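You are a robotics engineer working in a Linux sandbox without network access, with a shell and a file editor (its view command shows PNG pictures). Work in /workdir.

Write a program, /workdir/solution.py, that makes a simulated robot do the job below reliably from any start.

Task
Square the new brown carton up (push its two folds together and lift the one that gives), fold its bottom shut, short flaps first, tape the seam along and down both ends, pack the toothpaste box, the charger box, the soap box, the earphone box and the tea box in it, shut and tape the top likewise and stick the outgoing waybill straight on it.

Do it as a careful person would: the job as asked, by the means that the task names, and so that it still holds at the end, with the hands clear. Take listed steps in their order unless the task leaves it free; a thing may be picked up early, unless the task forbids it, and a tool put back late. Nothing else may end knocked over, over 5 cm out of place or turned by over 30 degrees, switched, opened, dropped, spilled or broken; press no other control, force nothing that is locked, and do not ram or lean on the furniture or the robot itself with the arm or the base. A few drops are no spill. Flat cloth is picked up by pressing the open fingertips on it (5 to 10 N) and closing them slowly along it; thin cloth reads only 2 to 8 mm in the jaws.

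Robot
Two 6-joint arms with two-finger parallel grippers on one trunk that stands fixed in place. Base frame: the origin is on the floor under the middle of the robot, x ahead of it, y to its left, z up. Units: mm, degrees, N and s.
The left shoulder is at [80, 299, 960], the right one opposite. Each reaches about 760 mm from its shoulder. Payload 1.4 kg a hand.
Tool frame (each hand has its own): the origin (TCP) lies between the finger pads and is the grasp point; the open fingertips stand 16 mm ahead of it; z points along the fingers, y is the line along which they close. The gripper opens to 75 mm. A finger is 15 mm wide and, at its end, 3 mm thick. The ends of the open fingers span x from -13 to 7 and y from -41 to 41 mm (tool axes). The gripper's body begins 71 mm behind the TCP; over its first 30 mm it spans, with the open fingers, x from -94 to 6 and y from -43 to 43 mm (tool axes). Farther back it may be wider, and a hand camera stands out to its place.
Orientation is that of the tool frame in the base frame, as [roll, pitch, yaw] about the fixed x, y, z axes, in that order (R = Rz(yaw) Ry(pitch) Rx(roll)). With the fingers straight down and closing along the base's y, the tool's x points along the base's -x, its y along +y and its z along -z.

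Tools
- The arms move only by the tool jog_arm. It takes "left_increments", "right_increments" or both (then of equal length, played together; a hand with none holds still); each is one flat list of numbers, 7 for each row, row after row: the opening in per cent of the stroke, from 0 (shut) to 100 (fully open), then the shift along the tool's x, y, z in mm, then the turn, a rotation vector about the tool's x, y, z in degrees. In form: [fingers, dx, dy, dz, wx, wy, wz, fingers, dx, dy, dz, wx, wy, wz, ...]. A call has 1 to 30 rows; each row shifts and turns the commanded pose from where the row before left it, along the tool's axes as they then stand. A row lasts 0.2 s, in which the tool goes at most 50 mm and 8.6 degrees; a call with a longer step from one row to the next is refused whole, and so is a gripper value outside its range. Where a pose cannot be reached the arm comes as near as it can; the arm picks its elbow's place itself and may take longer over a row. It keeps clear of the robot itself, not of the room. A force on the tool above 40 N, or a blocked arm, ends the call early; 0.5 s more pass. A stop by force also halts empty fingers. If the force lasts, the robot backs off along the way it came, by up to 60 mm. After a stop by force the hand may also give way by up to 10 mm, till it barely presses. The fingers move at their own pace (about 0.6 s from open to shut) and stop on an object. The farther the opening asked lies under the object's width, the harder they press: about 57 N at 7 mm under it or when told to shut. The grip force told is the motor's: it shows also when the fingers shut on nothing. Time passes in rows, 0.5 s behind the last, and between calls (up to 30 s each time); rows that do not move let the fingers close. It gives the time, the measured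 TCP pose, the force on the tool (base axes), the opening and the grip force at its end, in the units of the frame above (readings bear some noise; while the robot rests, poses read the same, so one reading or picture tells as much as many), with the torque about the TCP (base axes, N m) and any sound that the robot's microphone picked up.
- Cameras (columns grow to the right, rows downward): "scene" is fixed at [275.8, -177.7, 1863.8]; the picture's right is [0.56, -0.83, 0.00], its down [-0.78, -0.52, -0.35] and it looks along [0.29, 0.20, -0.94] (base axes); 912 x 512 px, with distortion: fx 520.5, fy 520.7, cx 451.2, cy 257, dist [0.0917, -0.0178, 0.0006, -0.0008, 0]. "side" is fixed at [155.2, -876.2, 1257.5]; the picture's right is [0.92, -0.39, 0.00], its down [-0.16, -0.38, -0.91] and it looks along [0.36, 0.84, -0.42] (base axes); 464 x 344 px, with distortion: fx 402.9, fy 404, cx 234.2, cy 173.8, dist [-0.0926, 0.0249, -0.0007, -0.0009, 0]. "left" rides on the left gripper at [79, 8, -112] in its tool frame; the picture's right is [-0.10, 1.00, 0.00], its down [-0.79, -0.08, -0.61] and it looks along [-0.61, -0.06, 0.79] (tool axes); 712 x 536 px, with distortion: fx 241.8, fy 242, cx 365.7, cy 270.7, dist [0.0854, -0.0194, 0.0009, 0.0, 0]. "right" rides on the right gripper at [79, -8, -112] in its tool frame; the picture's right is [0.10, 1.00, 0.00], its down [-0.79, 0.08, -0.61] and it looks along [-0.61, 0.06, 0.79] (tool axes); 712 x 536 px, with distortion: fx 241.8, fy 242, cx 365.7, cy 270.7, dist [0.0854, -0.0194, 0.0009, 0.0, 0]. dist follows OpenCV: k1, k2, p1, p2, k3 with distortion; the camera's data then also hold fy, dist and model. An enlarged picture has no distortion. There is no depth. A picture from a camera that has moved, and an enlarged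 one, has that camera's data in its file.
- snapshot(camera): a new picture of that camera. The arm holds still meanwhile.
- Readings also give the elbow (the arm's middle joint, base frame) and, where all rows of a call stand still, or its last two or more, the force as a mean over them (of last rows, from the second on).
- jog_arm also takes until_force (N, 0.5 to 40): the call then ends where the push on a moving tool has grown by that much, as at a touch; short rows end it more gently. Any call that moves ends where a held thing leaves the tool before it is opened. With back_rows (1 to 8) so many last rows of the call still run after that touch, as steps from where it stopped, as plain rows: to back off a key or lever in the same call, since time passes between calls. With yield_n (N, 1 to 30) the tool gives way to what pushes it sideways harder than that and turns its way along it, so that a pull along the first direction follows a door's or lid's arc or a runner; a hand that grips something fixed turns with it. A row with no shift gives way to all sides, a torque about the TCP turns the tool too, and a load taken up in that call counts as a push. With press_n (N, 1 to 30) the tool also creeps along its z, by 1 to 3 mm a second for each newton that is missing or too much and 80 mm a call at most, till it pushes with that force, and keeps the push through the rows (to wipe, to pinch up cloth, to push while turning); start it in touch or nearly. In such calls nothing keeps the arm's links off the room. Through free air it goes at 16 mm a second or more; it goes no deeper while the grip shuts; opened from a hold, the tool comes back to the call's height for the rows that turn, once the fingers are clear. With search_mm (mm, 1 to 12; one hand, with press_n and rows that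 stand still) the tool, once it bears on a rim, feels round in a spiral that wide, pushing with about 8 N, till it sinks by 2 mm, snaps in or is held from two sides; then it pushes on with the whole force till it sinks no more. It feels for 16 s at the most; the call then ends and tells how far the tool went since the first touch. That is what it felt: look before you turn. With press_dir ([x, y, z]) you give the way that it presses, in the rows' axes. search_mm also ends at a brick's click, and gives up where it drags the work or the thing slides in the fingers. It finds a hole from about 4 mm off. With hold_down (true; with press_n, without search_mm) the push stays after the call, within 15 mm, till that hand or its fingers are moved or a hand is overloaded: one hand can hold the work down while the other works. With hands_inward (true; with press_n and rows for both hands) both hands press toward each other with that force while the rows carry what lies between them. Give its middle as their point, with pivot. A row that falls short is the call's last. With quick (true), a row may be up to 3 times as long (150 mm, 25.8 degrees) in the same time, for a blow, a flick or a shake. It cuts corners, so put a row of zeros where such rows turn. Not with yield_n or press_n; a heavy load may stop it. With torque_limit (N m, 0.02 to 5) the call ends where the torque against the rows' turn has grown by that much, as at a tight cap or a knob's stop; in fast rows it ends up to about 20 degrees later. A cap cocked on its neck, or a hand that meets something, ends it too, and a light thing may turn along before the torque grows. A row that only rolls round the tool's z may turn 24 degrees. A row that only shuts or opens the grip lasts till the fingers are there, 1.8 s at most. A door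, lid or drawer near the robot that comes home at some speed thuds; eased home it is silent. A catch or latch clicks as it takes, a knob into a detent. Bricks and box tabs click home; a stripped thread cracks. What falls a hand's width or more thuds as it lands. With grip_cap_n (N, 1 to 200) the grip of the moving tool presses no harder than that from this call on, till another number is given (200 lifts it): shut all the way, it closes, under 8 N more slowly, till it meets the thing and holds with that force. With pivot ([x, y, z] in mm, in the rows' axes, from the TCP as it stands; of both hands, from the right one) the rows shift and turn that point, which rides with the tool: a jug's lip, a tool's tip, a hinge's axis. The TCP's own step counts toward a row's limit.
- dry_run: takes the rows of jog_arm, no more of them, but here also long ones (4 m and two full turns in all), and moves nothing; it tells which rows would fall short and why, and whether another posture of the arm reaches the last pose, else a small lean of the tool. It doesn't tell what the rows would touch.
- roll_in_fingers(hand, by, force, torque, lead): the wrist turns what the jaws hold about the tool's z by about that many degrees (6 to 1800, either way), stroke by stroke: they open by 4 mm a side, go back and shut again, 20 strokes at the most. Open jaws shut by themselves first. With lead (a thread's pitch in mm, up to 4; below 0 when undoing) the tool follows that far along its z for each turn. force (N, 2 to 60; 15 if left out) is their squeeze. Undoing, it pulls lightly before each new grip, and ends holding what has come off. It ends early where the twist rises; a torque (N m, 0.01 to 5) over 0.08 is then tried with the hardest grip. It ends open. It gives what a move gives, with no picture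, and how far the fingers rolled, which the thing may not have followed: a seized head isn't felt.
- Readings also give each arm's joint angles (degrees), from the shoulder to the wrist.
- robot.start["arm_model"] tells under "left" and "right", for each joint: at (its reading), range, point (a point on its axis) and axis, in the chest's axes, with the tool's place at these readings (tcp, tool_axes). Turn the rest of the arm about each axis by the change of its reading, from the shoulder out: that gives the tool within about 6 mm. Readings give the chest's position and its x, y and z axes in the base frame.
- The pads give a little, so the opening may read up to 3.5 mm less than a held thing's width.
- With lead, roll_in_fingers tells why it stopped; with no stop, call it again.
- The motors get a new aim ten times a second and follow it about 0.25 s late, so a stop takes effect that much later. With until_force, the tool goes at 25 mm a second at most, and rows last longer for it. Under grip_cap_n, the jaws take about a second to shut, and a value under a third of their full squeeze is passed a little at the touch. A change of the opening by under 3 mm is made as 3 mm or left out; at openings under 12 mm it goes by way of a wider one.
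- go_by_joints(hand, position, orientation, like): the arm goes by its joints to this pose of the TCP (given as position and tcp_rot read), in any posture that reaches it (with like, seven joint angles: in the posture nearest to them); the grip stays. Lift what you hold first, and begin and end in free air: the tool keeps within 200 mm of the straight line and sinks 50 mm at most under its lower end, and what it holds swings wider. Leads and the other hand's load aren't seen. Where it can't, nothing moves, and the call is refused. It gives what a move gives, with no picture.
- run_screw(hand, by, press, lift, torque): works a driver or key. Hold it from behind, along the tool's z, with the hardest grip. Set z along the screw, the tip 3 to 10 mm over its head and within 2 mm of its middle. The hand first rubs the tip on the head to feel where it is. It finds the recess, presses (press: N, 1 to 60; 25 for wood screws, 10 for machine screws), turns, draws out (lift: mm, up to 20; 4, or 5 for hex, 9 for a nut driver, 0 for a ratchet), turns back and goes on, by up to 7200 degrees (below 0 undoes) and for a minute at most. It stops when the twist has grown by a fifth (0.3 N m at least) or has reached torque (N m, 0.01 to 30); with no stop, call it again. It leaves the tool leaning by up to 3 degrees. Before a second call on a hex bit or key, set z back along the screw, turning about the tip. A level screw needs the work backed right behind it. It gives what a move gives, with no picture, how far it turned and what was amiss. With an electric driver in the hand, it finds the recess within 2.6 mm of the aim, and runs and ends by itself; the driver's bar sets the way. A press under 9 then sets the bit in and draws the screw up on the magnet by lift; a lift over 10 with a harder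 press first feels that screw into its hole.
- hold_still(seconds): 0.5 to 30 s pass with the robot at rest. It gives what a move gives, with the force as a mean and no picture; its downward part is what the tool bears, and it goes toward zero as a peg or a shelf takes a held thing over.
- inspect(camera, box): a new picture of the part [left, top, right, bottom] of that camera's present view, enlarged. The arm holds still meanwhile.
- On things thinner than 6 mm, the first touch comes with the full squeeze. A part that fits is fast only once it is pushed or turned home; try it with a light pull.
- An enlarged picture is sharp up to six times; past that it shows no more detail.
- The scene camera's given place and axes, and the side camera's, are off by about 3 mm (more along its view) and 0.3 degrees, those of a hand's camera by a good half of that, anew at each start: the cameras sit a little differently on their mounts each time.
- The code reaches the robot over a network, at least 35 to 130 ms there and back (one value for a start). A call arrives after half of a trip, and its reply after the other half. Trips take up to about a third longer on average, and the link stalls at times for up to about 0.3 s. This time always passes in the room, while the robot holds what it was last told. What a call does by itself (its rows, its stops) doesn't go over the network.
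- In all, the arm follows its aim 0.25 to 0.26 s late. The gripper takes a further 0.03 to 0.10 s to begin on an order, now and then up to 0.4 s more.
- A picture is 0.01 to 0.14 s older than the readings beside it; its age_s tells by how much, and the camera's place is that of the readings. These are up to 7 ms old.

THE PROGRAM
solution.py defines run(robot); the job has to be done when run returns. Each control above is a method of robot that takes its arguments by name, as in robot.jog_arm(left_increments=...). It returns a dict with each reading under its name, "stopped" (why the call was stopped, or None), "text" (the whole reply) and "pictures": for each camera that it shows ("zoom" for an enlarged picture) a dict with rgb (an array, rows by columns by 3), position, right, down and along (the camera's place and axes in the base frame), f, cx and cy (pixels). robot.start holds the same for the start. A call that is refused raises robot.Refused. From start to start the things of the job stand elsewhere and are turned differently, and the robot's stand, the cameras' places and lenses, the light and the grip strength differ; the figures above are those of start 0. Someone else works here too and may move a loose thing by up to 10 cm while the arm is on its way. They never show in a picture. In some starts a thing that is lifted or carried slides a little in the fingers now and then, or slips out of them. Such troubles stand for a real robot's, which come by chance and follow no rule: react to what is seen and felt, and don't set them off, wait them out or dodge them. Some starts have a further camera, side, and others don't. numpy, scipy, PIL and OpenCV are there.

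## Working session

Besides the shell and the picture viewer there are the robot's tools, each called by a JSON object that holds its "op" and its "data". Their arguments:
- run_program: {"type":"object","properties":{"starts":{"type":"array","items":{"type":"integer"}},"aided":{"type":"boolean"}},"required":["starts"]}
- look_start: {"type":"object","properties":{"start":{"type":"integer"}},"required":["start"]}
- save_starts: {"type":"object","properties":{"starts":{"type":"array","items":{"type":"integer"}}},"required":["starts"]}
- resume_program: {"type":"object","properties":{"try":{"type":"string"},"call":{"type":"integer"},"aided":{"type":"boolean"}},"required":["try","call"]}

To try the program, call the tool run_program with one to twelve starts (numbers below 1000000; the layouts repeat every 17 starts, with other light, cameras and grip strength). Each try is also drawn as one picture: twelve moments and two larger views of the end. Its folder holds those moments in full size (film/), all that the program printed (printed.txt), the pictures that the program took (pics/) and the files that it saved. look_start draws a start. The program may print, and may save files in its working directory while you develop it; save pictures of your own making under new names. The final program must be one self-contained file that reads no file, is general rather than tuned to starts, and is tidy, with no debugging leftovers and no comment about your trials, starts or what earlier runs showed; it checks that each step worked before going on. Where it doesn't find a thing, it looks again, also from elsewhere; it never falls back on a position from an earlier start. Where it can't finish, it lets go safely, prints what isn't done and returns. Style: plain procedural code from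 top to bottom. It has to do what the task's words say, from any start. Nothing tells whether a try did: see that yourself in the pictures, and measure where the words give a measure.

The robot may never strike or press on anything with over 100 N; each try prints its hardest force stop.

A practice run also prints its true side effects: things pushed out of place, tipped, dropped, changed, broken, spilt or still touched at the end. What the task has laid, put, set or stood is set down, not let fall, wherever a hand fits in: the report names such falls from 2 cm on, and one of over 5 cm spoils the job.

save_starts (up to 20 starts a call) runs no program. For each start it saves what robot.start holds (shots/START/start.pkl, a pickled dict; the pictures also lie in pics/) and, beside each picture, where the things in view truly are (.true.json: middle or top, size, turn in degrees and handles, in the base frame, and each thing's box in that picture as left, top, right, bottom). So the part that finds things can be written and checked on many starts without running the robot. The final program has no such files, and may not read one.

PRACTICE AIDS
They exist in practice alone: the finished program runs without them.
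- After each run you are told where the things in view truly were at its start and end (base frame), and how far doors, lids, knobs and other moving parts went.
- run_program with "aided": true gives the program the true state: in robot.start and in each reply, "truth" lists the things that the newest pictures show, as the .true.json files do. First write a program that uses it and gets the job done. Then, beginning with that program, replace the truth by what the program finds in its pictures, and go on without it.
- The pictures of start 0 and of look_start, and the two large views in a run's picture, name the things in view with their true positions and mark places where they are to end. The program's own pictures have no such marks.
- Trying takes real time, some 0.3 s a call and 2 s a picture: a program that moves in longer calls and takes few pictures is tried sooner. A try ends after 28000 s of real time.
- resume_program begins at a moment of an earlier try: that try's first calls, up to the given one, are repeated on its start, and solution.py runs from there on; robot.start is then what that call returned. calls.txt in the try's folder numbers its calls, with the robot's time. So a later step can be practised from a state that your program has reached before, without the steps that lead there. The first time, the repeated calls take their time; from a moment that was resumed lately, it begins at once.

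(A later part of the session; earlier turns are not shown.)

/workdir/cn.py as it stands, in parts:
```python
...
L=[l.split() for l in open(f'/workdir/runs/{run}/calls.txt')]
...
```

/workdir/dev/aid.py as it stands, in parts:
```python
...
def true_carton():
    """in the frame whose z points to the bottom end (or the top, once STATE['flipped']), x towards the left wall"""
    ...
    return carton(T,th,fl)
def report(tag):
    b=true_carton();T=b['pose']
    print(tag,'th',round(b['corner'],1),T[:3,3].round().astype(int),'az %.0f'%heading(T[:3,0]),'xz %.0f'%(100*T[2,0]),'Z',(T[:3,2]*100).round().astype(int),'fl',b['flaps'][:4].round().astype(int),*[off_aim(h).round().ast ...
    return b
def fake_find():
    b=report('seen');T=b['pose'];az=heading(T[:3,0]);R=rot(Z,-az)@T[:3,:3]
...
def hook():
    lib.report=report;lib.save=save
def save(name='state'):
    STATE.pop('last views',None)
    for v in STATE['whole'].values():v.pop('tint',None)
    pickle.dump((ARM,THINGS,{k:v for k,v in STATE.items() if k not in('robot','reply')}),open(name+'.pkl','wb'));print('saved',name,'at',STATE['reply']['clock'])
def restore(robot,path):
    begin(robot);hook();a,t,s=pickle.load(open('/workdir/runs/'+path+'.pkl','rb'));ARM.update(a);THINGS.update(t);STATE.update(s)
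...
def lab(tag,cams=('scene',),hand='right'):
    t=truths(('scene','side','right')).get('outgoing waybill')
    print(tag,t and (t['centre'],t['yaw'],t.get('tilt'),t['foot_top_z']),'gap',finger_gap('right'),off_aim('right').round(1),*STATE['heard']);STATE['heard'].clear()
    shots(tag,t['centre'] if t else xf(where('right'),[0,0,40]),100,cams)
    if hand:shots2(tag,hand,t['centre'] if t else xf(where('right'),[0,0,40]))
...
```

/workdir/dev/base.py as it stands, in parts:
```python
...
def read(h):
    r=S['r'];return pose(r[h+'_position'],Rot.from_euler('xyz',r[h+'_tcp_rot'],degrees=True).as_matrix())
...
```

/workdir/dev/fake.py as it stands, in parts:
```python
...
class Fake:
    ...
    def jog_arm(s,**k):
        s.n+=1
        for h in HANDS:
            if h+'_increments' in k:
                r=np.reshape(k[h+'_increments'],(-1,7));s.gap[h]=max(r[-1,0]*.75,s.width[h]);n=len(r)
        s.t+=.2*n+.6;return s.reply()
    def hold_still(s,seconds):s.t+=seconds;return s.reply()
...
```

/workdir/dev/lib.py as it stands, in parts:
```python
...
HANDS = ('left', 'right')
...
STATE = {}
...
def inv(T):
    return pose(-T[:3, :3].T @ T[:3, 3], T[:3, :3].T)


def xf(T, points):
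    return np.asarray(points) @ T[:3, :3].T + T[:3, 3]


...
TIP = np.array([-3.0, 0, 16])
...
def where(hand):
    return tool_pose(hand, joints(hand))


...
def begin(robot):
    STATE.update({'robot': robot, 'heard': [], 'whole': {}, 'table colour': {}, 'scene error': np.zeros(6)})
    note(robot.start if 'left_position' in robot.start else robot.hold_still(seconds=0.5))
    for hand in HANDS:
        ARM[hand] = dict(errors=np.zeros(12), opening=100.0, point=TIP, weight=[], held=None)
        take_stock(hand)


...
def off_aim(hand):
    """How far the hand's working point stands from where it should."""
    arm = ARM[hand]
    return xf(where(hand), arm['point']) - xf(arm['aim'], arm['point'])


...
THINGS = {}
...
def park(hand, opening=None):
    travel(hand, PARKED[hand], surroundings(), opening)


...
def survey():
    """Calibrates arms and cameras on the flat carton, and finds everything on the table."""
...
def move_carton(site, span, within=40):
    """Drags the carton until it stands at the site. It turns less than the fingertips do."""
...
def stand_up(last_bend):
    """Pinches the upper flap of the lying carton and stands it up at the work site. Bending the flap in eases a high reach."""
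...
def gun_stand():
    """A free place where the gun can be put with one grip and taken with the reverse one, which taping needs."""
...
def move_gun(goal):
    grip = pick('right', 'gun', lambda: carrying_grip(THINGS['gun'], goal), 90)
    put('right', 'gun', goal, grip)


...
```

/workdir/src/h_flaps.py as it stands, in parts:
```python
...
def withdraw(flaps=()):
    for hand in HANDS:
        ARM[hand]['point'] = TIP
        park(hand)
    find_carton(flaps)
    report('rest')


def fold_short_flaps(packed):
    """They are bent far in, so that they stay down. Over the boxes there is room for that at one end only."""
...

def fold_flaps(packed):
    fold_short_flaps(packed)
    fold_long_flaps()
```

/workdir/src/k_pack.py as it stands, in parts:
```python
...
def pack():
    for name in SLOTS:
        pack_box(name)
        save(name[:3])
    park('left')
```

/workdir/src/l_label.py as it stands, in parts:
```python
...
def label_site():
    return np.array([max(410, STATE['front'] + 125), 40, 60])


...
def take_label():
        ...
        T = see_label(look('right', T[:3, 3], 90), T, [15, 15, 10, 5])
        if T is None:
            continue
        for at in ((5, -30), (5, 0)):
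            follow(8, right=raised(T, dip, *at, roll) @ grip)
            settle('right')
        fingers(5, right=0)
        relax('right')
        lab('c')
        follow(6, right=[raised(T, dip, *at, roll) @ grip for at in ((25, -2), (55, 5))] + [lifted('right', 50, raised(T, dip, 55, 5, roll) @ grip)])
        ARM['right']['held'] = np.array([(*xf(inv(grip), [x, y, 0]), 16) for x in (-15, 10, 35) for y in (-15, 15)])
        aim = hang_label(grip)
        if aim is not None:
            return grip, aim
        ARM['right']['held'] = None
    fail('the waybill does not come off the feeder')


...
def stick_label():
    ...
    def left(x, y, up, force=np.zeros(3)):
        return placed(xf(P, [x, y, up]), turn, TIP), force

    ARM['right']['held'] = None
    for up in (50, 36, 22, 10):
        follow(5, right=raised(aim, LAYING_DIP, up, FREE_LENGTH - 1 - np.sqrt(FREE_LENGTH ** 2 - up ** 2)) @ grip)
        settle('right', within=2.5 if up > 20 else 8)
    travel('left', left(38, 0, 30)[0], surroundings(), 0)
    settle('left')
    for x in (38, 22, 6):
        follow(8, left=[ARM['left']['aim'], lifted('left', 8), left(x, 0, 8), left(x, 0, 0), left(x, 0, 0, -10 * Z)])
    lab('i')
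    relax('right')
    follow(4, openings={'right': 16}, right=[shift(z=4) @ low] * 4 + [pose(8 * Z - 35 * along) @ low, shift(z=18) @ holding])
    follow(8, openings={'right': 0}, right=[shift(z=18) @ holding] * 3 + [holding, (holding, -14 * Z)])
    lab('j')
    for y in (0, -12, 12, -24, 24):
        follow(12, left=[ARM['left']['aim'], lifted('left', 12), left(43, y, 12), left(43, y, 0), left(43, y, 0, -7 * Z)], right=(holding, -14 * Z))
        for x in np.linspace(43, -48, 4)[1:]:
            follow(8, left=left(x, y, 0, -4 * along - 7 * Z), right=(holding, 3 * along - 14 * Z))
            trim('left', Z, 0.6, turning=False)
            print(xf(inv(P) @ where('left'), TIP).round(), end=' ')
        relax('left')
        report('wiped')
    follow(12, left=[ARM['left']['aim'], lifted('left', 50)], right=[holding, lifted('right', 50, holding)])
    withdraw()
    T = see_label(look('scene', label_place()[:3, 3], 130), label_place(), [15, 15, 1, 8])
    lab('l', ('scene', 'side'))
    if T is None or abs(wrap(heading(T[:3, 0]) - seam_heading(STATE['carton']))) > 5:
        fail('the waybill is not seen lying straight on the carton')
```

{"op": "resume_program", "data": {"try": "103_start0", "call": 1156, "aided": true}}

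```text
start 0: the program ran to its end; ended at 1616 s after 101 calls; force stops 0; side effects: none; picture: runs/106_start0/film.png
truly, at the start (base frame, mm): new brown carton middle [505.0, 99.0, 752.0], turned -68.0 degrees; toothpaste box middle [484.0, 305.0, 767.0], turned -7.0 degrees; new brown carton inside top [463.0, 82.0, 828.0], turned -68.0 degrees; charger box middle [617.0, 342.0, 767.0], turned -9.0 degrees; soap box middle [493.0, 398.0, 765.0], turned 154.0 degrees; earphone box middle [725.0, 379.0, 764.0], turned 6.0 degrees; tea box middle [676.0, 196.0, 770.0], turned 105.0 degrees; outgoing waybill middle [545.0, -448.0, 825.0], turned -69.0 degrees; new brown carton front bottom flap middle [422.0, 66.0, 752.0], turned to 0.0 degrees (shut 90.0, open 0.0); new brown carton left bottom flap middle [413.0, 100.0, 758.0], turned to 0.0 degrees (shut 90.0, open 0.0); new brown carton back bottom flap middle [478.0, -74.0, 761.0], turned to 0.0 degrees (shut 90.0, open 0.0); new brown carton left wall middle [492.0, 131.0, 758.0], turned to 2.0 degrees (shut 90.0, open 0.0); new brown carton right bottom flap middle [495.0, -105.0, 754.0], turned to -0.0 degrees (shut 90.0, open 0.0); door lever middle [189.0, 572.0, 1021.0], turned to -0.0 degrees (shut 0.0, open 40.0); new brown carton left top flap middle [571.0, 163.0, 758.0], turned to 0.0 degrees (shut 90.0, open 0.0); new brown carton back wall middle [560.0, -41.0, 761.0], turned to 178.0 degrees (shut 90.0, open 0.0)
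truly, at the end (base frame, mm): new brown carton middle [507.0, -9.0, 802.0], turned -119.0 degrees; charger box middle [421.0, 52.0, 773.0], turned 61.0 degrees; outgoing waybill middle [473.0, 7.0, 855.0], turned -28.0 degrees; door lever middle [189.0, 572.0, 1021.0], turned to -0.0 degrees (shut 0.0, open 40.0); new brown carton right wall middle [385.0, -73.0, 802.0], turned to 87.5 degrees (shut 90.0, open 0.0); new brown carton right top flap middle [402.0, -39.0, 849.0], turned to 90.0 degrees (shut 90.0, open 0.0); new brown carton back wall middle [369.0, 59.0, 802.0], turned to 92.5 degrees (shut 90.0, open 0.0); new brown carton back top flap middle [403.0, 40.0, 853.0], turned to 89.8 degrees (shut 90.0, open 0.0); new brown carton left top flap middle [475.0, 89.0, 849.0], turned to 90.2 degrees (shut 90.0, open 0.0); door middle [-100.0, 572.0, 999.0], turned to 0.0 degrees (shut 0.0, open 100.0); new brown carton left wall middle [492.0, 123.0, 802.0], turned to 87.5 degrees (shut 90.0, open 0.0); new brown carton front top flap middle [474.0, 9.0, 853.0], turned to 90.3 degrees (shut 90.0, open 0.0); blue tape gun middle [561.0, -254.0, 779.0], turned 8.0 degrees
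truly, parts that move: new brown carton front bottom flap turns from 90 (shut) to 0 (open) degrees: 0 at the start, 0 to 0 on the way, 0 at the end; new brown carton left bottom flap turns from 90 (shut) to 0 (open) degrees: 0 at the start, 0 to 89.7 on the way, 89.7 at the end; new brown carton back bottom flap turns from 90 (shut) to 0 (open) degrees: 0 at the start, 0 to 0 on the way, 0 at the end; new brown carton left wall turns from 90 (shut) to 0 (open) degrees: 2 at the start, 2 to 87.5 on the way, 87.5 at the end; new brown carton right bottom flap turns from 90 (shut) to 0 (open) degrees: -0 at the start, -0 to -0 on the way, -0 at the end; door lever turns from 0 (shut) to 40 (open) degrees: -0 at the start, -0 to -0 on the way, -0 at the end; new brown carton left top flap turns from 90 (shut) to 0 (open) degrees: 0 at the start, 0 to 90.3 on the way, 90.2 at the end; new brown carton back wall turns from 90 (shut) to 0 (open) degrees: 178 at the start, 92.5 to 178 on the way, 92.5 at the end
  near feeder 0.66 [-3. -9.] -1
pinch the label 22 (0, 1, 15, 0)
  label [-2.8  5.2  0.8  1.8] 0.94
c ([545.0, -448.0, 829.0], -69.0, 0, [825.0, 833.0]) gap 0.3 [-1.3  0.4  3.3]
  label [ 2.3 -1.6  0.7 -1.4] 1.0
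  label [ 1.2 -0.5 -0.  -0.3] 1.0
press on the label 45 58
i ([478.0, 24.0, 864.0], -26.0, 0, [854.0, 873.0]) gap 0.2 [1.6 1.6 1.6]
j ([477.0, 21.0, 855.0], -26.0, 0, [854.0, 856.0]) gap 0.0 [-3.9  3.3 -2.9]
[21. -1.  1.] [-14.  -0.   1.] [-44.  -1.   1.] wiped th 92.5 [440  35 801] az 63 xz 0 Z [  0   0 100] fl [90 90 90 90] [2 3 1] [-6  6 -2] give 35 79
[19. -9.  1.] [-16. -11.   1.] [-45. -12.   1.] wiped th 92.5 [440  32 801] az 63 xz 0 Z [  0   0 100] fl [90 90 90 90] [1 3 1] [-6  5 -2] give 37 79
[21. 15.  1.] [-14.  13.   1.] [-46.  11.   1.] wiped th 92.5 [439  30 801] az 63 xz -0 Z [  0   0 100] fl [90 90 90 90] [2 1 1] [-7  6 -2] give 36 78
[ 20. -22.   1.] [-10. -24.   1.] [-50. -25.   2.] wiped th 92.5 [439  27 801] az 61 xz -0 Z [  0   0 100] fl [90 90 90 90] [ 0 -2  2] [-8  6 -2] give 39 78
[17. 28.  0.] [-12.  26.   0.] [-48.  24.   1.] wiped th 92.5 [438  25 801] az 61 xz 0 Z [  0   0 100] fl [90 90 90 90] [0 1 1] [-8  6 -2] give 33 78
  found [431.  19.] 60.8 92.0 [90. 90. 90. 90. 90. 90. 90. 90.] 0.96
rest th 92.5 [438  25 801] az 61 xz 0 Z [  0   0 100] fl [90 90 90 90] [-6 -1  1] [-3  3  3] give 3 5
  label [ 1.6 -0.2 -0.1  0.5] 1.0
l ([473.0, 7.0, 855.0], -28.0, 0, [854.0, 855.0]) gap 0.0 [-2.7  2.9  3.1]
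```

```bash
cd /workdir && python3 - <<'E'
p='src/l_label.py';s=open(p).read()
s=s.replace("left(43, y, 0, -7 * Z)]","left(43, y, 0, -6 * Z)]").replace("-4 * along - 7 * Z), right=(holding, 3 * along - 14 * Z))","-4.5 * along - 6 * Z), right=(holding, 5 * along - 14 * Z))")
s=s.replace("            print(xf(inv(P) @ where('left'), TIP).round(), end=' ')\n","").replace("        report('wiped')\n","")
s=s.replace("    lab('i')\n","").replace("    lab('j')\n","").replace("        lab('c')\n","").replace("    lab('l', ('scene', 'side'))\n","    report('labelled')\n")
open(p,'w').write(s)
open('src/m_run.py','w').write('''

# ---------------------------------------------------------------- the job

def get_ready():
    survey()
    STATE.update(home=THINGS['gun'], stand=gun_stand())
    move_gun(STATE['stand'])
    park('right')


def put_gun_back():
    move_carton(label_site(), 80)
    move_gun(STATE['home'])


STEPS = (('find the things and lay the tape gun ready', get_ready),
         ('square the carton up', square_up),
         ('stand it bottom up', lambda: stand_up(14)),
         ('fold the short bottom flaps', lambda: fold_short_flaps(False)),
         ('fold the long bottom flaps', fold_long_flaps),
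         ('tape the bottom', tape_seam),
         ('turn the carton over', turn_over),
         ('pack the boxes', pack),
         ('fold the short top flaps', lambda: fold_short_flaps(True)),
         ('fold the long top flaps', fold_long_flaps),
         ('tape the top', tape_seam),
         ('put the tape gun back', put_gun_back),
         ('stick the waybill on', stick_label))


def run(robot, first=0):
    if not first:
        begin(robot)
    for k, (name, step) in list(enumerate(STEPS))[first:]:
        print('STEP', k, name)
        try:
            step()
        except (RuntimeError, robot.Refused) as trouble:
            print(f'Stopped: {trouble}. Not done:', '; '.join(name for name, _ in STEPS[k:]))
            return
        save(f's{k + 1}')
    print('Done.')
''')
p='src/k_pack.py';s=open(p).read()
s=s.replace("    park('left')","    withdraw()")
open(p,'w').write(s)
p='src/h_flaps.py';s=open(p).read()
s=s[:s.index('\n\ndef fold_flaps')]
open(p,'w').write(s)
E
python3 build.py; cat build.py pp.sh cn.py
cat > solution.py <<'E'
import sys; sys.path.insert(0,'/workdir/dev')
from aid import *
def run(robot):
    restore(robot,'103_start0/home')
    t=time.time()
    r=robot.jog_arm(right_increments=[90,0,0,-5,0,0,0]);print(time.time()-t,list(r['pictures']),len(r['truth']));t=time.time()
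    r=robot.hold_still(seconds=.5);print(time.time()-t,list(r.get('pictures',[])),len(r.get('truth',[])));t=time.time()
    for c in ('scene','side','left'):
        r=robot.snapshot(camera=c);print(time.time()-t,list(r['pictures']),len(r['truth']));t=time.time()
    r=robot.jog_arm(right_increments=[90,0,0,-5,0,0,0]);print(time.time()-t,list(r['pictures']),len(r['truth']));t=time.time()
    print(r['text'])
E
```

```text
2028 lines
import glob,sys
s=''.join(open(f).read() for f in sorted(glob.glob('/workdir/src/*.py'))).rstrip()+'\n'
open('/workdir/dev/lib.py','w').write(s)
if len(sys.argv)>1: open('/workdir/solution.py','w').write(s)
print(s.count('\n'),'lines')
#!/bin/bash
# compact print of a run's log: pp.sh RUN FROM TO
sed -n "${2:-1},${3:-999}p" runs/$1*/printed.txt | sed -E 's/ +/ /g; s/\[ /[/g; s/ xz -?[01] Z \[-?[01] -?[01] 100\]//; s/np.int64//g; s/( -?[01]){4}\] \[/] [/' | cut -c1-170
# cn.py RUN NAME -> number of the last call before that saved state
import sys,re
run,name=sys.argv[1:3]
t=float(re.findall(r'saved %s at ([\d.]+)'%name,open(f'/workdir/runs/{run}/printed.txt').read())[-1])
L=[l.split() for l in open(f'/workdir/runs/{run}/calls.txt')]
print([' '.join(l) for l in L if abs(float(l[1])-t)<0.45])
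```

{"op": "resume_program", "data": {"try": "103_start0", "call": 1156, "aided": true}}

```text
start 0: the program ran to its end; ended at 1489 s after 6 calls; force stops 0; side effects: none; picture: runs/107_start0/film.png
truly, at the start (base frame, mm): new brown carton middle [505.0, 99.0, 752.0], turned -68.0 degrees; toothpaste box middle [484.0, 305.0, 767.0], turned -7.0 degrees; new brown carton inside top [463.0, 82.0, 828.0], turned -68.0 degrees; charger box middle [617.0, 342.0, 767.0], turned -9.0 degrees; soap box middle [493.0, 398.0, 765.0], turned 154.0 degrees; earphone box middle [725.0, 379.0, 764.0], turned 6.0 degrees; tea box middle [676.0, 196.0, 770.0], turned 105.0 degrees; outgoing waybill middle [545.0, -448.0, 825.0], turned -69.0 degrees; new brown carton front bottom flap middle [422.0, 66.0, 752.0], turned to 0.0 degrees (shut 90.0, open 0.0); new brown carton left bottom flap middle [413.0, 100.0, 758.0], turned to 0.0 degrees (shut 90.0, open 0.0); new brown carton back bottom flap middle [478.0, -74.0, 761.0], turned to 0.0 degrees (shut 90.0, open 0.0); new brown carton left wall middle [492.0, 131.0, 758.0], turned to 2.0 degrees (shut 90.0, open 0.0); new brown carton right bottom flap middle [495.0, -105.0, 754.0], turned to -0.0 degrees (shut 90.0, open 0.0); door lever middle [189.0, 572.0, 1021.0], turned to -0.0 degrees (shut 0.0, open 40.0); new brown carton left top flap middle [571.0, 163.0, 758.0], turned to 0.0 degrees (shut 90.0, open 0.0); new brown carton back wall middle [560.0, -41.0, 761.0], turned to 178.0 degrees (shut 90.0, open 0.0)
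truly, at the end (base frame, mm): new brown carton middle [512.0, 7.0, 802.0], turned -116.0 degrees; charger box middle [423.0, 64.0, 773.0], turned 63.0 degrees; outgoing waybill middle [545.0, -448.0, 825.0], turned -69.0 degrees; blue tape gun middle [561.0, -254.0, 779.0], turned 8.0 degrees; label feeder middle [579.0, -435.0, 787.0], turned -69.0 degrees; new brown carton right wall middle [393.0, -63.0, 802.0], turned to 87.4 degrees (shut 90.0, open 0.0); new brown carton right top flap middle [408.0, -28.0, 849.0], turned to 90.0 degrees (shut 90.0, open 0.0); new brown carton front top flap middle [478.0, 24.0, 853.0], turned to 90.3 degrees (shut 90.0, open 0.0); new brown carton left wall middle [491.0, 138.0, 802.0], turned to 87.4 degrees (shut 90.0, open 0.0); new brown carton back top flap middle [406.0, 52.0, 853.0], turned to 90.3 degrees (shut 90.0, open 0.0); new brown carton left top flap middle [475.0, 103.0, 849.0], turned to 90.3 degrees (shut 90.0, open 0.0); folded orange t-shirt middle [548.0, -633.0, 781.0], turned -89.0 degrees; folded orange t-shirt middle [541.0, -628.0, 760.0], turned -91.0 degrees; new brown carton back wall middle [371.0, 69.0, 802.0], turned to 92.6 degrees (shut 90.0, open 0.0); door lever middle [189.0, 572.0, 1021.0], turned to -0.0 degrees (shut 0.0, open 40.0)
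truly, parts that move: new brown carton front bottom flap turns from 90 (shut) to 0 (open) degrees: 0 at the start, 0 to 0 on the way, 0 at the end; new brown carton left bottom flap turns from 90 (shut) to 0 (open) degrees: 0 at the start, 0 to 0 on the way, 0 at the end; new brown carton back bottom flap turns from 90 (shut) to 0 (open) degrees: 0 at the start, 0 to 0 on the way, 0 at the end; new brown carton left wall turns from 90 (shut) to 0 (open) degrees: 2 at the start, 2 to 87.4 on the way, 87.4 at the end; new brown carton right bottom flap turns from 90 (shut) to 0 (open) degrees: -0 at the start, -0 to -0 on the way, -0 at the end; door lever turns from 0 (shut) to 40 (open) degrees: -0 at the start, -0 to -0 on the way, -0 at the end; new brown carton left top flap turns from 90 (shut) to 0 (open) degrees: 0 at the start, 0 to 90.3 on the way, 90.3 at the end; new brown carton back wall turns from 90 (shut) to 0 (open) degrees: 178 at the start, 92.6 to 178 on the way, 92.6 at the end
0.44076085090637207 [] 15
0.4431178569793701 [] 15
0.8095579147338867 ['scene'] 15
0.343977689743042 ['side'] 15
0.5346798896789551 ['left'] 15
0.3279240131378174 [] 15
clock: 1488.7
left_position: [588.2, 413.3, 973.8]
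left_tcp_rot: [150.7, 2.8, 121.1]
left_contact_force: [-2.9, -0.5, 0.6]
left_wrist_torque: [-0.06, 0.02, -0.01]
left_finger_gap: 0.0
left_grip_force: 38.1
left_joint angles: [-4.8, 41.3, 0.0, 56.1, 55.0, 100.3, -65.5]
left_elbow: [253.0, 316.0, 1158.0]
right_position: [515.7, -271.6, 890.6]
right_tcp_rot: [175.7, 45.0, -175.5]
right_contact_force: [5.7, -0.7, -1.1]
right_wrist_torque: [-0.07, -0.09, 0.04]
right_finger_gap: 67.7
right_grip_force: 0.0
right_joint angles: [1.5, 17.0, 0.0, 115.4, 2.8, 83.6, -2.1]
right_elbow: [156.9, -297.1, 1211.9]
right joints allow a turn about the tool's z of: [120.0, -120.0]
chest position: [0.1, 0.0, 960.1]
chest axes: [[1.0, 0.0, 0.0], [0.0, 1.0, 0.0], [0.0, 0.0, 1.0]]
stops so far: 1, the hardest at 40 N
```

```bash
cd /workdir && cat > full.py <<'E'
import sys; sys.path.insert(0,'/workdir/dev')
from aid import *
def run(robot):
    hook()
    lib.run(robot)
    print(' '*2400+'\n'+STATE.get('last step',''))
E
python3 - <<'E'
p='/workdir/dev/aid.py';s=open(p).read()
s=s.replace("def report(tag):\n    b=true_carton()","def report(tag):\n    if 'truth' not in STATE['reply']:return print(tag,*[off_aim(h).round().astype(int) for h in HANDS])\n    try:b=true_carton()\n    except Exception as e:return print(tag,'no truth')\n    pass")
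s=s.replace("    pass;T=b['pose']","    T=b['pose']")
s+='''
import builtins,io
def quiet(robot,fn):
    """runs fn, writes the full log to log.txt and prints only a digest"""
    hook();f=open('log.txt','w',buffering=1);L=[]
    def pr(*a,**k):
        b=io.StringIO();builtins.print(*a,file=b,**k);t=b.getvalue();f.write(t);L.append(t)
    lib.print=pr;globals()['print']=pr
    try:fn()
    except Exception:
        import traceback;pr(traceback.format_exc())
    finally:
        steps=[l for l in L if l.startswith('STEP')]
        builtins.print(steps[-1].strip() if steps else '','| cuts',sum(l.startswith('cut short') for l in L),'retries',sum(l.startswith('again') for l in L),'|',L[-1].split('Not done')[0][-400:])
'''
open(p,'w').write(s)
E
cat > full.py <<'E'
import sys; sys.path.insert(0,'/workdir/dev')
from aid import *
def run(robot):
    quiet(robot,lambda:lib.run(robot))
E
cp full.py solution.py; sed -i 's/printed.txt/log.txt/' pp.sh cn.py; grep -n "def report" -A5 dev/aid.py | cut -c1-150
```

```text
27:def report(tag):
28-    if 'truth' not in STATE['reply']:return print(tag,*[off_aim(h).round().astype(int) for h in HANDS])
29-    try:b=true_carton()
30-    except Exception as e:return print(tag,'no truth')
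31-    T=b['pose']
32-    print(tag,'th',round(b['corner'],1),T[:3,3].round().astype(int),'az %.0f'%heading(T[:3,0]),'xz %.0f'%(100*T[2,0]),'Z',(T[:3,2]*100).round().ast
```

{"op": "run_program", "data": {"starts": [28,29,30,31,32,33], "aided": true}}

```text
start 28: the program ran to its end; ended at 282 s after 231 calls; force stops 0; side effects: send carton right bottom is still touched; send carton left bottom is still touched; send carton back bottom is still touched; picture: runs/108_start28/film.png
truly, at the start (base frame, mm): new brown carton middle [408.0, 67.0, 752.0], turned -105.0 degrees; toothpaste box middle [276.0, 359.0, 767.0], turned 95.0 degrees; new brown carton inside top [365.0, 79.0, 828.0], turned -105.0 degrees; charger box middle [364.0, 342.0, 767.0], turned -57.0 degrees; soap box middle [567.0, 417.0, 765.0], turned -71.0 degrees; earphone box middle [491.0, 238.0, 764.0], turned 88.0 degrees; tea box middle [453.0, 465.0, 770.0], turned 150.0 degrees; outgoing waybill middle [359.0, -446.0, 825.0], turned -64.0 degrees; new brown carton back bottom flap middle [283.0, -54.0, 761.0], turned to 0.0 degrees (shut 90.0, open 0.0); new brown carton right bottom flap middle [278.0, -89.0, 754.0], turned to -0.0 degrees (shut 90.0, open 0.0); new brown carton front bottom flap middle [323.0, 90.0, 752.0], turned to 0.0 degrees (shut 90.0, open 0.0); new brown carton back wall middle [369.0, -78.0, 761.0], turned to 178.0 degrees (shut 90.0, open 0.0); new brown carton left bottom flap middle [336.0, 123.0, 758.0], turned to 0.0 degrees (shut 90.0, open 0.0); new brown carton right wall middle [360.0, -112.0, 754.0], turned to 2.0 degrees (shut 90.0, open 0.0); new brown carton left wall middle [418.0, 101.0, 758.0], turned to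 2.0 degrees (shut 90.0, open 0.0); new brown carton back top flap middle [455.0, -101.0, 761.0], turned to 0.0 degrees (shut 90.0, open 0.0)
truly, at the end (base frame, mm): new brown carton middle [329.0, -153.0, 876.0], turned -21.0 degrees; toothpaste box middle [276.0, 359.0, 767.0], turned 95.0 degrees; new brown carton inside top [356.0, -81.0, 921.0], turned -21.0 degrees; charger box middle [364.0, 342.0, 767.0], turned -57.0 degrees; soap box middle [567.0, 417.0, 765.0], turned -71.0 degrees; earphone box middle [491.0, 238.0, 764.0], turned 88.0 degrees; tea box middle [453.0, 465.0, 770.0], turned 150.0 degrees; outgoing waybill middle [359.0, -446.0, 825.0], turned -64.0 degrees; new brown carton right bottom flap middle [486.0, -137.0, 960.0], turned to 16.0 degrees (shut 90.0, open 0.0); new brown carton left bottom flap middle [298.0, -82.0, 955.0], turned to 34.7 degrees (shut 90.0, open 0.0); new brown carton back bottom flap middle [454.0, -44.0, 962.0], turned to -22.9 degrees (shut 90.0, open 0.0); new brown carton left wall middle [285.0, -65.0, 876.0], turned to 58.1 degrees (shut 90.0, open 0.0); new brown carton right wall middle [493.0, -146.0, 876.0], turned to 58.1 degrees (shut 90.0, open 0.0); new brown carton back wall middle [449.0, -58.0, 876.0], turned to 121.9 degrees (shut 90.0, open 0.0); new brown carton front bottom flap middle [324.0, -164.0, 963.0], turned to -18.9 degrees (shut 90.0, open 0.0); new brown carton left top flap middle [285.0, -66.0, 791.0], turned to 1.2 degrees (shut 90.0, open 0.0)
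truly, parts that move: new brown carton back bottom flap turns from 90 (shut) to 0 (open) degrees: 0 at the start, -22.9 to 10.6 on the way, -22.9 at the end; new brown carton right bottom flap turns from 90 (shut) to 0 (open) degrees: -0 at the start, -0 to 18.8 on the way, 16 at the end; new brown carton front bottom flap turns from 90 (shut) to 0 (open) degrees: 0 at the start, -18.9 to 0.3 on the way, -18.9 at the end; new brown carton back wall turns from 90 (shut) to 0 (open) degrees: 178 at the start, 45 to 178 on the way, 121.9 at the end; new brown carton left bottom flap turns from 90 (shut) to 0 (open) degrees: 0 at the start, 0 to 34.7 on the way, 34.7 at the end; new brown carton right wall turns from 90 (shut) to 0 (open) degrees: 2 at the start, 2 to 135 on the way, 58.1 at the end; new brown carton left wall turns from 90 (shut) to 0 (open) degrees: 2 at the start, 2 to 105.8 on the way, 58.1 at the end; new brown carton back top flap turns from 90 (shut) to 0 (open) degrees: 0 at the start, 0 to 0 on the way, 0 at the end
STEP 3 fold the short bottom flaps | cuts 0 retries 0 | Stopped: a flap does not fold.

start 29: the program ran to its end; ended at 140 s after 92 calls; force stops 0; side effects: none; picture: runs/108_start29/film.png
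truly, at the start (base frame, mm): new brown carton middle [400.0, 10.0, 752.0], turned -90.0 degrees; toothpaste box middle [410.0, 199.0, 767.0], turned -15.0 degrees; new brown carton inside top [355.0, 10.0, 828.0], turned -90.0 degrees; charger box middle [437.0, 389.0, 767.0], turned -44.0 degrees; soap box middle [403.0, 290.0, 765.0], turned 5.0 degrees; earphone box middle [576.0, 178.0, 764.0], turned 97.0 degrees; tea box middle [312.0, 344.0, 770.0], turned -112.0 degrees; outgoing waybill middle [390.0, -505.0, 825.0], turned -90.0 degrees; label feeder middle [426.0, -505.0, 787.0], turned -90.0 degrees; blue tape gun middle [434.0, -356.0, 779.0], turned 10.0 degrees; new brown carton left bottom flap middle [315.0, 45.0, 758.0], turned to 0.0 degrees (shut 90.0, open 0.0); new brown carton left wall middle [400.0, 45.0, 758.0], turned to 2.0 degrees (shut 90.0, open 0.0); new brown carton front bottom flap middle [311.0, 10.0, 752.0], turned to 0.0 degrees (shut 90.0, open 0.0); new brown carton right bottom flap middle [315.0, -175.0, 754.0], turned to -0.0 degrees (shut 90.0, open 0.0); new brown carton left top flap middle [485.0, 45.0, 758.0], turned to 0.0 degrees (shut 90.0, open 0.0); door lever middle [89.0, 472.0, 1021.0], turned to -0.0 degrees (shut 0.0, open 40.0)
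truly, at the end (base frame, mm): new brown carton middle [400.0, 10.0, 752.0], turned -90.0 degrees; toothpaste box middle [410.0, 199.0, 767.0], turned -15.0 degrees; new brown carton inside top [355.0, 10.0, 828.0], turned -90.0 degrees; charger box middle [437.0, 389.0, 767.0], turned -44.0 degrees; soap box middle [403.0, 290.0, 765.0], turned 5.0 degrees; earphone box middle [576.0, 178.0, 764.0], turned 97.0 degrees; tea box middle [312.0, 344.0, 770.0], turned -112.0 degrees; outgoing waybill middle [390.0, -505.0, 825.0], turned -90.0 degrees; door lever middle [89.0, 472.0, 1021.0], turned to -0.0 degrees (shut 0.0, open 40.0); blue tape gun middle [434.0, -356.0, 779.0], turned 10.0 degrees; label feeder middle [426.0, -505.0, 787.0], turned -90.0 degrees; new brown carton right bottom flap middle [315.0, -175.0, 754.0], turned to -0.0 degrees (shut 90.0, open 0.0); new brown carton right wall middle [400.0, -175.0, 754.0], turned to 2.0 degrees (shut 90.0, open 0.0); new brown carton back bottom flap middle [311.0, -140.0, 761.0], turned to 0.0 degrees (shut 90.0, open 0.0); new brown carton back wall middle [400.0, -140.0, 761.0], turned to 178.0 degrees (shut 90.0, open 0.0); new brown carton right top flap middle [485.0, -175.0, 754.0], turned to -0.0 degrees (shut 90.0, open 0.0)
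truly, parts that move: new brown carton left bottom flap turns from 90 (shut) to 0 (open) degrees: 0 at the start, 0 to 0 on the way, 0 at the end; new brown carton left wall turns from 90 (shut) to 0 (open) degrees: 2 at the start, 2 to 2 on the way, 2 at the end; new brown carton front bottom flap turns from 90 (shut) to 0 (open) degrees: 0 at the start, 0 to 0 on the way, 0 at the end; new brown carton right bottom flap turns from 90 (shut) to 0 (open) degrees: -0 at the start, -0 to -0 on the way, -0 at the end; new brown carton left top flap turns from 90 (shut) to 0 (open) degrees: 0 at the start, 0 to 0 on the way, 0 at the end; door lever turns from 0 (shut) to 40 (open) degrees: -0 at the start, -0 to -0 on the way, -0 at the end; new brown carton right wall turns from 90 (shut) to 0 (open) degrees: 2 at the start, 2 to 2 on the way, 2 at the end; new brown carton back bottom flap turns from 90 (shut) to 0 (open) degrees: 0 at the start, 0 to 0 on the way, 0 at the end
STEP 0 find the things and lay the tape gun ready | cuts 0 retries 0 | Stopped: the charger box is not to be seen.

start 30: the program ran to its end; ended at 280 s after 227 calls; force stops 0; side effects: send carton right bottom is still touched; send carton left bottom is still touched; send carton back bottom is still touched; picture: runs/108_start30/film.png
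truly, at the start (base frame, mm): new brown carton middle [381.0, 122.0, 752.0], turned -77.0 degrees; toothpaste box middle [364.0, 427.0, 767.0], turned -64.0 degrees; new brown carton inside top [338.0, 112.0, 828.0], turned -77.0 degrees; charger box middle [571.0, 468.0, 767.0], turned -26.0 degrees; soap box middle [629.0, 335.0, 765.0], turned -42.0 degrees; earphone box middle [556.0, 224.0, 764.0], turned 77.0 degrees; tea box middle [671.0, 159.0, 770.0], turned -74.0 degrees; outgoing waybill middle [379.0, -427.0, 825.0], turned -78.0 degrees; new brown carton back bottom flap middle [329.0, -44.0, 761.0], turned to 0.0 degrees (shut 90.0, open 0.0); new brown carton right bottom flap middle [341.0, -77.0, 754.0], turned to -0.0 degrees (shut 90.0, open 0.0); new brown carton left wall middle [373.0, 156.0, 758.0], turned to 2.0 degrees (shut 90.0, open 0.0); new brown carton left bottom flap middle [291.0, 137.0, 758.0], turned to 0.0 degrees (shut 90.0, open 0.0); new brown carton left top flap middle [456.0, 176.0, 758.0], turned to 0.0 degrees (shut 90.0, open 0.0); new brown carton front bottom flap middle [295.0, 102.0, 752.0], turned to 0.0 degrees (shut 90.0, open 0.0); new brown carton back wall middle [415.0, -24.0, 761.0], turned to 178.0 degrees (shut 90.0, open 0.0); new brown carton right wall middle [423.0, -58.0, 754.0], turned to 2.0 degrees (shut 90.0, open 0.0)
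truly, at the end (base frame, mm): new brown carton middle [321.0, -155.0, 876.0], turned -20.0 degrees; toothpaste box middle [364.0, 427.0, 767.0], turned -64.0 degrees; new brown carton inside top [347.0, -82.0, 921.0], turned -20.0 degrees; charger box middle [571.0, 468.0, 767.0], turned -26.0 degrees; soap box middle [629.0, 335.0, 765.0], turned -42.0 degrees; earphone box middle [556.0, 224.0, 764.0], turned 77.0 degrees; tea box middle [671.0, 159.0, 770.0], turned -74.0 degrees; outgoing waybill middle [379.0, -427.0, 825.0], turned -78.0 degrees; new brown carton right bottom flap middle [478.0, -136.0, 960.0], turned to 15.7 degrees (shut 90.0, open 0.0); new brown carton left bottom flap middle [288.0, -83.0, 955.0], turned to 34.1 degrees (shut 90.0, open 0.0); new brown carton back bottom flap middle [443.0, -42.0, 962.0], turned to -22.1 degrees (shut 90.0, open 0.0); new brown carton right wall middle [484.0, -144.0, 876.0], turned to 59.4 degrees (shut 90.0, open 0.0); new brown carton left wall middle [275.0, -66.0, 876.0], turned to 59.4 degrees (shut 90.0, open 0.0); new brown carton back wall middle [438.0, -55.0, 876.0], turned to 120.6 degrees (shut 90.0, open 0.0); new brown carton front bottom flap middle [317.0, -165.0, 964.0], turned to -17.7 degrees (shut 90.0, open 0.0); new brown carton left top flap middle [275.0, -67.0, 791.0], turned to 1.1 degrees (shut 90.0, open 0.0)
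truly, parts that move: new brown carton back bottom flap turns from 90 (shut) to 0 (open) degrees: 0 at the start, -22.1 to 11.6 on the way, -22.1 at the end; new brown carton right bottom flap turns from 90 (shut) to 0 (open) degrees: -0 at the start, -0.1 to 18.1 on the way, 15.7 at the end; new brown carton left wall turns from 90 (shut) to 0 (open) degrees: 2 at the start, 2 to 108.2 on the way, 59.4 at the end; new brown carton left bottom flap turns from 90 (shut) to 0 (open) degrees: 0 at the start, 0 to 34.1 on the way, 34.1 at the end; new brown carton left top flap turns from 90 (shut) to 0 (open) degrees: 0 at the start, 0 to 6.1 on the way, 1.1 at the end; new brown carton front bottom flap turns from 90 (shut) to 0 (open) degrees: 0 at the start, -17.7 to 0.2 on the way, -17.7 at the end; new brown carton back wall turns from 90 (shut) to 0 (open) degrees: 178 at the start, 45 to 178 on the way, 120.6 at the end; new brown carton right wall turns from 90 (shut) to 0 (open) degrees: 2 at the start, 2 to 135 on the way, 59.4 at the end
STEP 3 fold the short bottom flaps | cuts 0 retries 0 | Stopped: a flap does not fold.

start 31: the program ran to its end; ended at 272 s after 209 calls; force stops 0; side effects: send carton right bottom is still touched; send carton left bottom is still touched; picture: runs/108_start31/film.png
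truly, at the start (base frame, mm): new brown carton middle [400.0, 110.0, 752.0], turned -90.0 degrees; toothpaste box middle [300.0, 350.0, 767.0], turned -87.0 degrees; new brown carton inside top [355.0, 110.0, 828.0], turned -90.0 degrees; charger box middle [580.0, 115.0, 767.0], turned 153.0 degrees; soap box middle [403.0, 390.0, 765.0], turned 5.0 degrees; earphone box middle [608.0, 253.0, 764.0], turned -71.0 degrees; tea box middle [545.0, 479.0, 770.0], turned 30.0 degrees; outgoing waybill middle [390.0, -405.0, 825.0], turned -90.0 degrees; label feeder middle [426.0, -405.0, 787.0], turned -90.0 degrees; new brown carton left bottom flap middle [315.0, 145.0, 758.0], turned to 0.0 degrees (shut 90.0, open 0.0); blue tape gun middle [434.0, -256.0, 779.0], turned 10.0 degrees; new brown carton left wall middle [400.0, 145.0, 758.0], turned to 2.0 degrees (shut 90.0, open 0.0); new brown carton front bottom flap middle [311.0, 110.0, 752.0], turned to 0.0 degrees (shut 90.0, open 0.0); new brown carton left top flap middle [485.0, 145.0, 758.0], turned to 0.0 degrees (shut 90.0, open 0.0); folded orange t-shirt middle [448.0, -633.0, 781.0], turned -89.0 degrees; new brown carton front top flap middle [489.0, 110.0, 752.0], turned to 0.0 degrees (shut 90.0, open 0.0)
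truly, at the end (base frame, mm): new brown carton middle [323.0, -159.0, 878.0], turned -20.0 degrees; toothpaste box middle [300.0, 350.0, 767.0], turned -87.0 degrees; new brown carton inside top [349.0, -87.0, 922.0], turned -20.0 degrees; charger box middle [580.0, 115.0, 767.0], turned 153.0 degrees; soap box middle [403.0, 390.0, 765.0], turned 5.0 degrees; earphone box middle [608.0, 253.0, 764.0], turned -71.0 degrees; tea box middle [545.0, 479.0, 770.0], turned 30.0 degrees; outgoing waybill middle [390.0, -405.0, 825.0], turned -90.0 degrees; new brown carton right bottom flap middle [472.0, -135.0, 963.0], turned to 18.0 degrees (shut 90.0, open 0.0); new brown carton left bottom flap middle [275.0, -68.0, 961.0], turned to 8.7 degrees (shut 90.0, open 0.0); new brown carton back bottom flap middle [431.0, -45.0, 967.0], turned to -5.7 degrees (shut 90.0, open 0.0); new brown carton right wall middle [481.0, -144.0, 880.0], turned to 65.0 degrees (shut 90.0, open 0.0); new brown carton left wall middle [272.0, -65.0, 876.0], turned to 65.0 degrees (shut 90.0, open 0.0); new brown carton back wall middle [431.0, -50.0, 878.0], turned to 114.9 degrees (shut 90.0, open 0.0); new brown carton front bottom flap middle [321.0, -159.0, 967.0], turned to -1.4 degrees (shut 90.0, open 0.0); new brown carton right top flap middle [482.0, -145.0, 795.0], turned to -0.0 degrees (shut 90.0, open 0.0)
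truly, parts that move: new brown carton left bottom flap turns from 90 (shut) to 0 (open) degrees: 0 at the start, 0 to 21.3 on the way, 8.7 at the end; new brown carton left wall turns from 90 (shut) to 0 (open) degrees: 2 at the start, 2 to 111.1 on the way, 65 at the end; new brown carton front bottom flap turns from 90 (shut) to 0 (open) degrees: 0 at the start, -7.5 to 0.6 on the way, -1.4 at the end; new brown carton left top flap turns from 90 (shut) to 0 (open) degrees: 0 at the start, 0 to 4.9 on the way, 0.9 at the end; new brown carton front top flap turns from 90 (shut) to 0 (open) degrees: 0 at the start, 0 to 1.7 on the way, 1.7 at the end; door lever turns from 0 (shut) to 40 (open) degrees: -0 at the start, -0 to -0 on the way, -0 at the end; new brown carton right bottom flap turns from 90 (shut) to 0 (open) degrees: -0 at the start, -0.4 to 18.3 on the way, 18 at the end; new brown carton back bottom flap turns from 90 (shut) to 0 (open) degrees: 0 at the start, -9.3 to 13 on the way, -5.7 at the end
STEP 3 fold the short bottom flaps | cuts 1 retries 0 | Stopped: a flap does not fold.

start 32: the program ran to its end; ended at 326 s after 274 calls; force stops 0; side effects: send carton right bottom is still touched; send carton back is still touched; send carton left bottom is still touched; send carton back bottom is still touched; picture: runs/108_start32/film.png
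truly, at the start (base frame, mm): new brown carton middle [382.0, 56.0, 752.0], turned -83.0 degrees; toothpaste box middle [326.0, 326.0, 767.0], turned -137.0 degrees; new brown carton inside top [338.0, 51.0, 828.0], turned -83.0 degrees; charger box middle [459.0, 268.0, 767.0], turned 134.0 degrees; soap box middle [463.0, 440.0, 765.0], turned 146.0 degrees; earphone box middle [587.0, 210.0, 764.0], turned -173.0 degrees; tea box middle [592.0, 393.0, 770.0], turned 4.0 degrees; outgoing waybill middle [456.0, -478.0, 825.0], turned -85.0 degrees; new brown carton back bottom flap middle [311.0, -103.0, 761.0], turned to 0.0 degrees (shut 90.0, open 0.0); new brown carton right bottom flap middle [319.0, -137.0, 754.0], turned to -0.0 degrees (shut 90.0, open 0.0); new brown carton front bottom flap middle [294.0, 46.0, 752.0], turned to 0.0 degrees (shut 90.0, open 0.0); new brown carton back wall middle [400.0, -93.0, 761.0], turned to 178.0 degrees (shut 90.0, open 0.0); new brown carton left bottom flap middle [294.0, 81.0, 758.0], turned to 0.0 degrees (shut 90.0, open 0.0); new brown carton right wall middle [404.0, -128.0, 754.0], turned to 2.0 degrees (shut 90.0, open 0.0); new brown carton left wall middle [378.0, 91.0, 758.0], turned to 2.0 degrees (shut 90.0, open 0.0); new brown carton left top flap middle [463.0, 101.0, 758.0], turned to 0.0 degrees (shut 90.0, open 0.0)
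truly, at the end (base frame, mm): new brown carton middle [325.0, -164.0, 876.0], turned -15.0 degrees; toothpaste box middle [326.0, 326.0, 767.0], turned -137.0 degrees; charger box middle [460.0, 268.0, 767.0], turned 134.0 degrees; soap box middle [463.0, 440.0, 765.0], turned 146.0 degrees; earphone box middle [587.0, 210.0, 764.0], turned -173.0 degrees; tea box middle [592.0, 393.0, 770.0], turned 4.0 degrees; outgoing waybill middle [456.0, -478.0, 825.0], turned -85.0 degrees; new brown carton right bottom flap middle [481.0, -132.0, 959.0], turned to 14.8 degrees (shut 90.0, open 0.0); new brown carton left bottom flap middle [283.0, -92.0, 957.0], turned to 23.8 degrees (shut 90.0, open 0.0); new brown carton back bottom flap middle [441.0, -37.0, 957.0], turned to -33.1 degrees (shut 90.0, open 0.0); new brown carton right wall middle [488.0, -140.0, 876.0], turned to 57.8 degrees (shut 90.0, open 0.0); new brown carton left wall middle [273.0, -82.0, 876.0], turned to 57.8 degrees (shut 90.0, open 0.0); new brown carton back wall middle [435.0, -58.0, 875.0], turned to 122.2 degrees (shut 90.0, open 0.0); new brown carton front bottom flap middle [323.0, -170.0, 965.0], turned to -11.6 degrees (shut 90.0, open 0.0); new brown carton left top flap middle [273.0, -83.0, 791.0], turned to 1.1 degrees (shut 90.0, open 0.0); new brown carton back top flap middle [438.0, -51.0, 787.0], turned to -13.1 degrees (shut 90.0, open 0.0)
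truly, parts that move: new brown carton back bottom flap turns from 90 (shut) to 0 (open) degrees: 0 at the start, -33.1 to 12.9 on the way, -33.1 at the end; new brown carton right bottom flap turns from 90 (shut) to 0 (open) degrees: -0 at the start, -0.7 to 16 on the way, 14.8 at the end; new brown carton front bottom flap turns from 90 (shut) to 0 (open) degrees: 0 at the start, -11.7 to 0.4 on the way, -11.6 at the end; new brown carton back wall turns from 90 (shut) to 0 (open) degrees: 178 at the start, 45 to 178 on the way, 122.2 at the end; new brown carton left bottom flap turns from 90 (shut) to 0 (open) degrees: 0 at the start, 0 to 25.5 on the way, 23.8 at the end; new brown carton right wall turns from 90 (shut) to 0 (open) degrees: 2 at the start, 2 to 135 on the way, 57.8 at the end; new brown carton left wall turns from 90 (shut) to 0 (open) degrees: 2 at the start, 2 to 105.9 on the way, 57.8 at the end; new brown carton left top flap turns from 90 (shut) to 0 (open) degrees: 0 at the start, 0 to 4.8 on the way, 1.1 at the end
STEP 3 fold the short bottom flaps | cuts 0 retries 0 | Stopped: a flap does not fold.

start 33: the program ran to its end; ended at 333 s after 262 calls; force stops 0; side effects: send carton right bottom is still touched; send carton left bottom is still touched; send carton back bottom is still touched; picture: runs/108_start33/film.png
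truly, at the start (base frame, mm): new brown carton middle [500.0, 110.0, 752.0], turned -90.0 degrees; toothpaste box middle [378.0, 442.0, 767.0], turned -103.0 degrees; new brown carton inside top [455.0, 110.0, 828.0], turned -90.0 degrees; charger box middle [420.0, 312.0, 767.0], turned 28.0 degrees; soap box middle [568.0, 400.0, 765.0], turned 120.0 degrees; earphone box middle [683.0, 219.0, 764.0], turned 124.0 degrees; tea box middle [666.0, 398.0, 770.0], turned -55.0 degrees; outgoing waybill middle [490.0, -405.0, 825.0], turned -90.0 degrees; new brown carton back bottom flap middle [411.0, -40.0, 761.0], turned to 0.0 degrees (shut 90.0, open 0.0); new brown carton right bottom flap middle [415.0, -75.0, 754.0], turned to -0.0 degrees (shut 90.0, open 0.0); new brown carton front bottom flap middle [411.0, 110.0, 752.0], turned to 0.0 degrees (shut 90.0, open 0.0); new brown carton back wall middle [500.0, -40.0, 761.0], turned to 178.0 degrees (shut 90.0, open 0.0); new brown carton left bottom flap middle [415.0, 145.0, 758.0], turned to 0.0 degrees (shut 90.0, open 0.0); new brown carton right wall middle [500.0, -75.0, 754.0], turned to 2.0 degrees (shut 90.0, open 0.0); door lever middle [189.0, 572.0, 1021.0], turned to -0.0 degrees (shut 0.0, open 40.0); new brown carton left wall middle [500.0, 145.0, 758.0], turned to 2.0 degrees (shut 90.0, open 0.0)
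truly, at the end (base frame, mm): new brown carton middle [343.0, -144.0, 879.0], turned -20.0 degrees; toothpaste box middle [378.0, 442.0, 767.0], turned -103.0 degrees; new brown carton inside top [369.0, -71.0, 922.0], turned -20.0 degrees; charger box middle [420.0, 312.0, 767.0], turned 28.0 degrees; soap box middle [568.0, 400.0, 765.0], turned 120.0 degrees; earphone box middle [683.0, 219.0, 764.0], turned 124.0 degrees; tea box middle [666.0, 398.0, 770.0], turned -55.0 degrees; outgoing waybill middle [490.0, -405.0, 825.0], turned -90.0 degrees; new brown carton right bottom flap middle [497.0, -120.0, 961.0], turned to 16.0 degrees (shut 90.0, open 0.0); new brown carton left bottom flap middle [309.0, -67.0, 956.0], turned to 32.9 degrees (shut 90.0, open 0.0); new brown carton back bottom flap middle [458.0, -28.0, 964.0], turned to -14.9 degrees (shut 90.0, open 0.0); new brown carton right wall middle [504.0, -129.0, 878.0], turned to 62.2 degrees (shut 90.0, open 0.0); new brown carton left wall middle [294.0, -53.0, 878.0], turned to 62.2 degrees (shut 90.0, open 0.0); new brown carton back wall middle [455.0, -38.0, 876.0], turned to 117.8 degrees (shut 90.0, open 0.0); new brown carton front bottom flap middle [340.0, -152.0, 966.0], turned to -15.2 degrees (shut 90.0, open 0.0); new brown carton left top flap middle [294.0, -55.0, 793.0], turned to 1.0 degrees (shut 90.0, open 0.0)
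truly, parts that move: new brown carton back bottom flap turns from 90 (shut) to 0 (open) degrees: 0 at the start, -14.9 to 10.6 on the way, -14.9 at the end; new brown carton right bottom flap turns from 90 (shut) to 0 (open) degrees: -0 at the start, -0.2 to 20.5 on the way, 16 at the end; new brown carton front bottom flap turns from 90 (shut) to 0 (open) degrees: 0 at the start, -15.2 to 0.1 on the way, -15.2 at the end; new brown carton back wall turns from 90 (shut) to 0 (open) degrees: 178 at the start, 45 to 178 on the way, 117.8 at the end; new brown carton left bottom flap turns from 90 (shut) to 0 (open) degrees: 0 at the start, 0 to 32.9 on the way, 32.9 at the end; new brown carton right wall turns from 90 (shut) to 0 (open) degrees: 2 at the start, 2 to 135 on the way, 62.2 at the end; door lever turns from 0 (shut) to 40 (open) degrees: -0 at the start, -0 to -0 on the way, -0 at the end; new brown carton left wall turns from 90 (shut) to 0 (open) degrees: 2 at the start, 2 to 104.5 on the way, 62.2 at the end
STEP 3 fold the short bottom flaps | cuts 0 retries 0 | Stopped: a flap does not fold.
```

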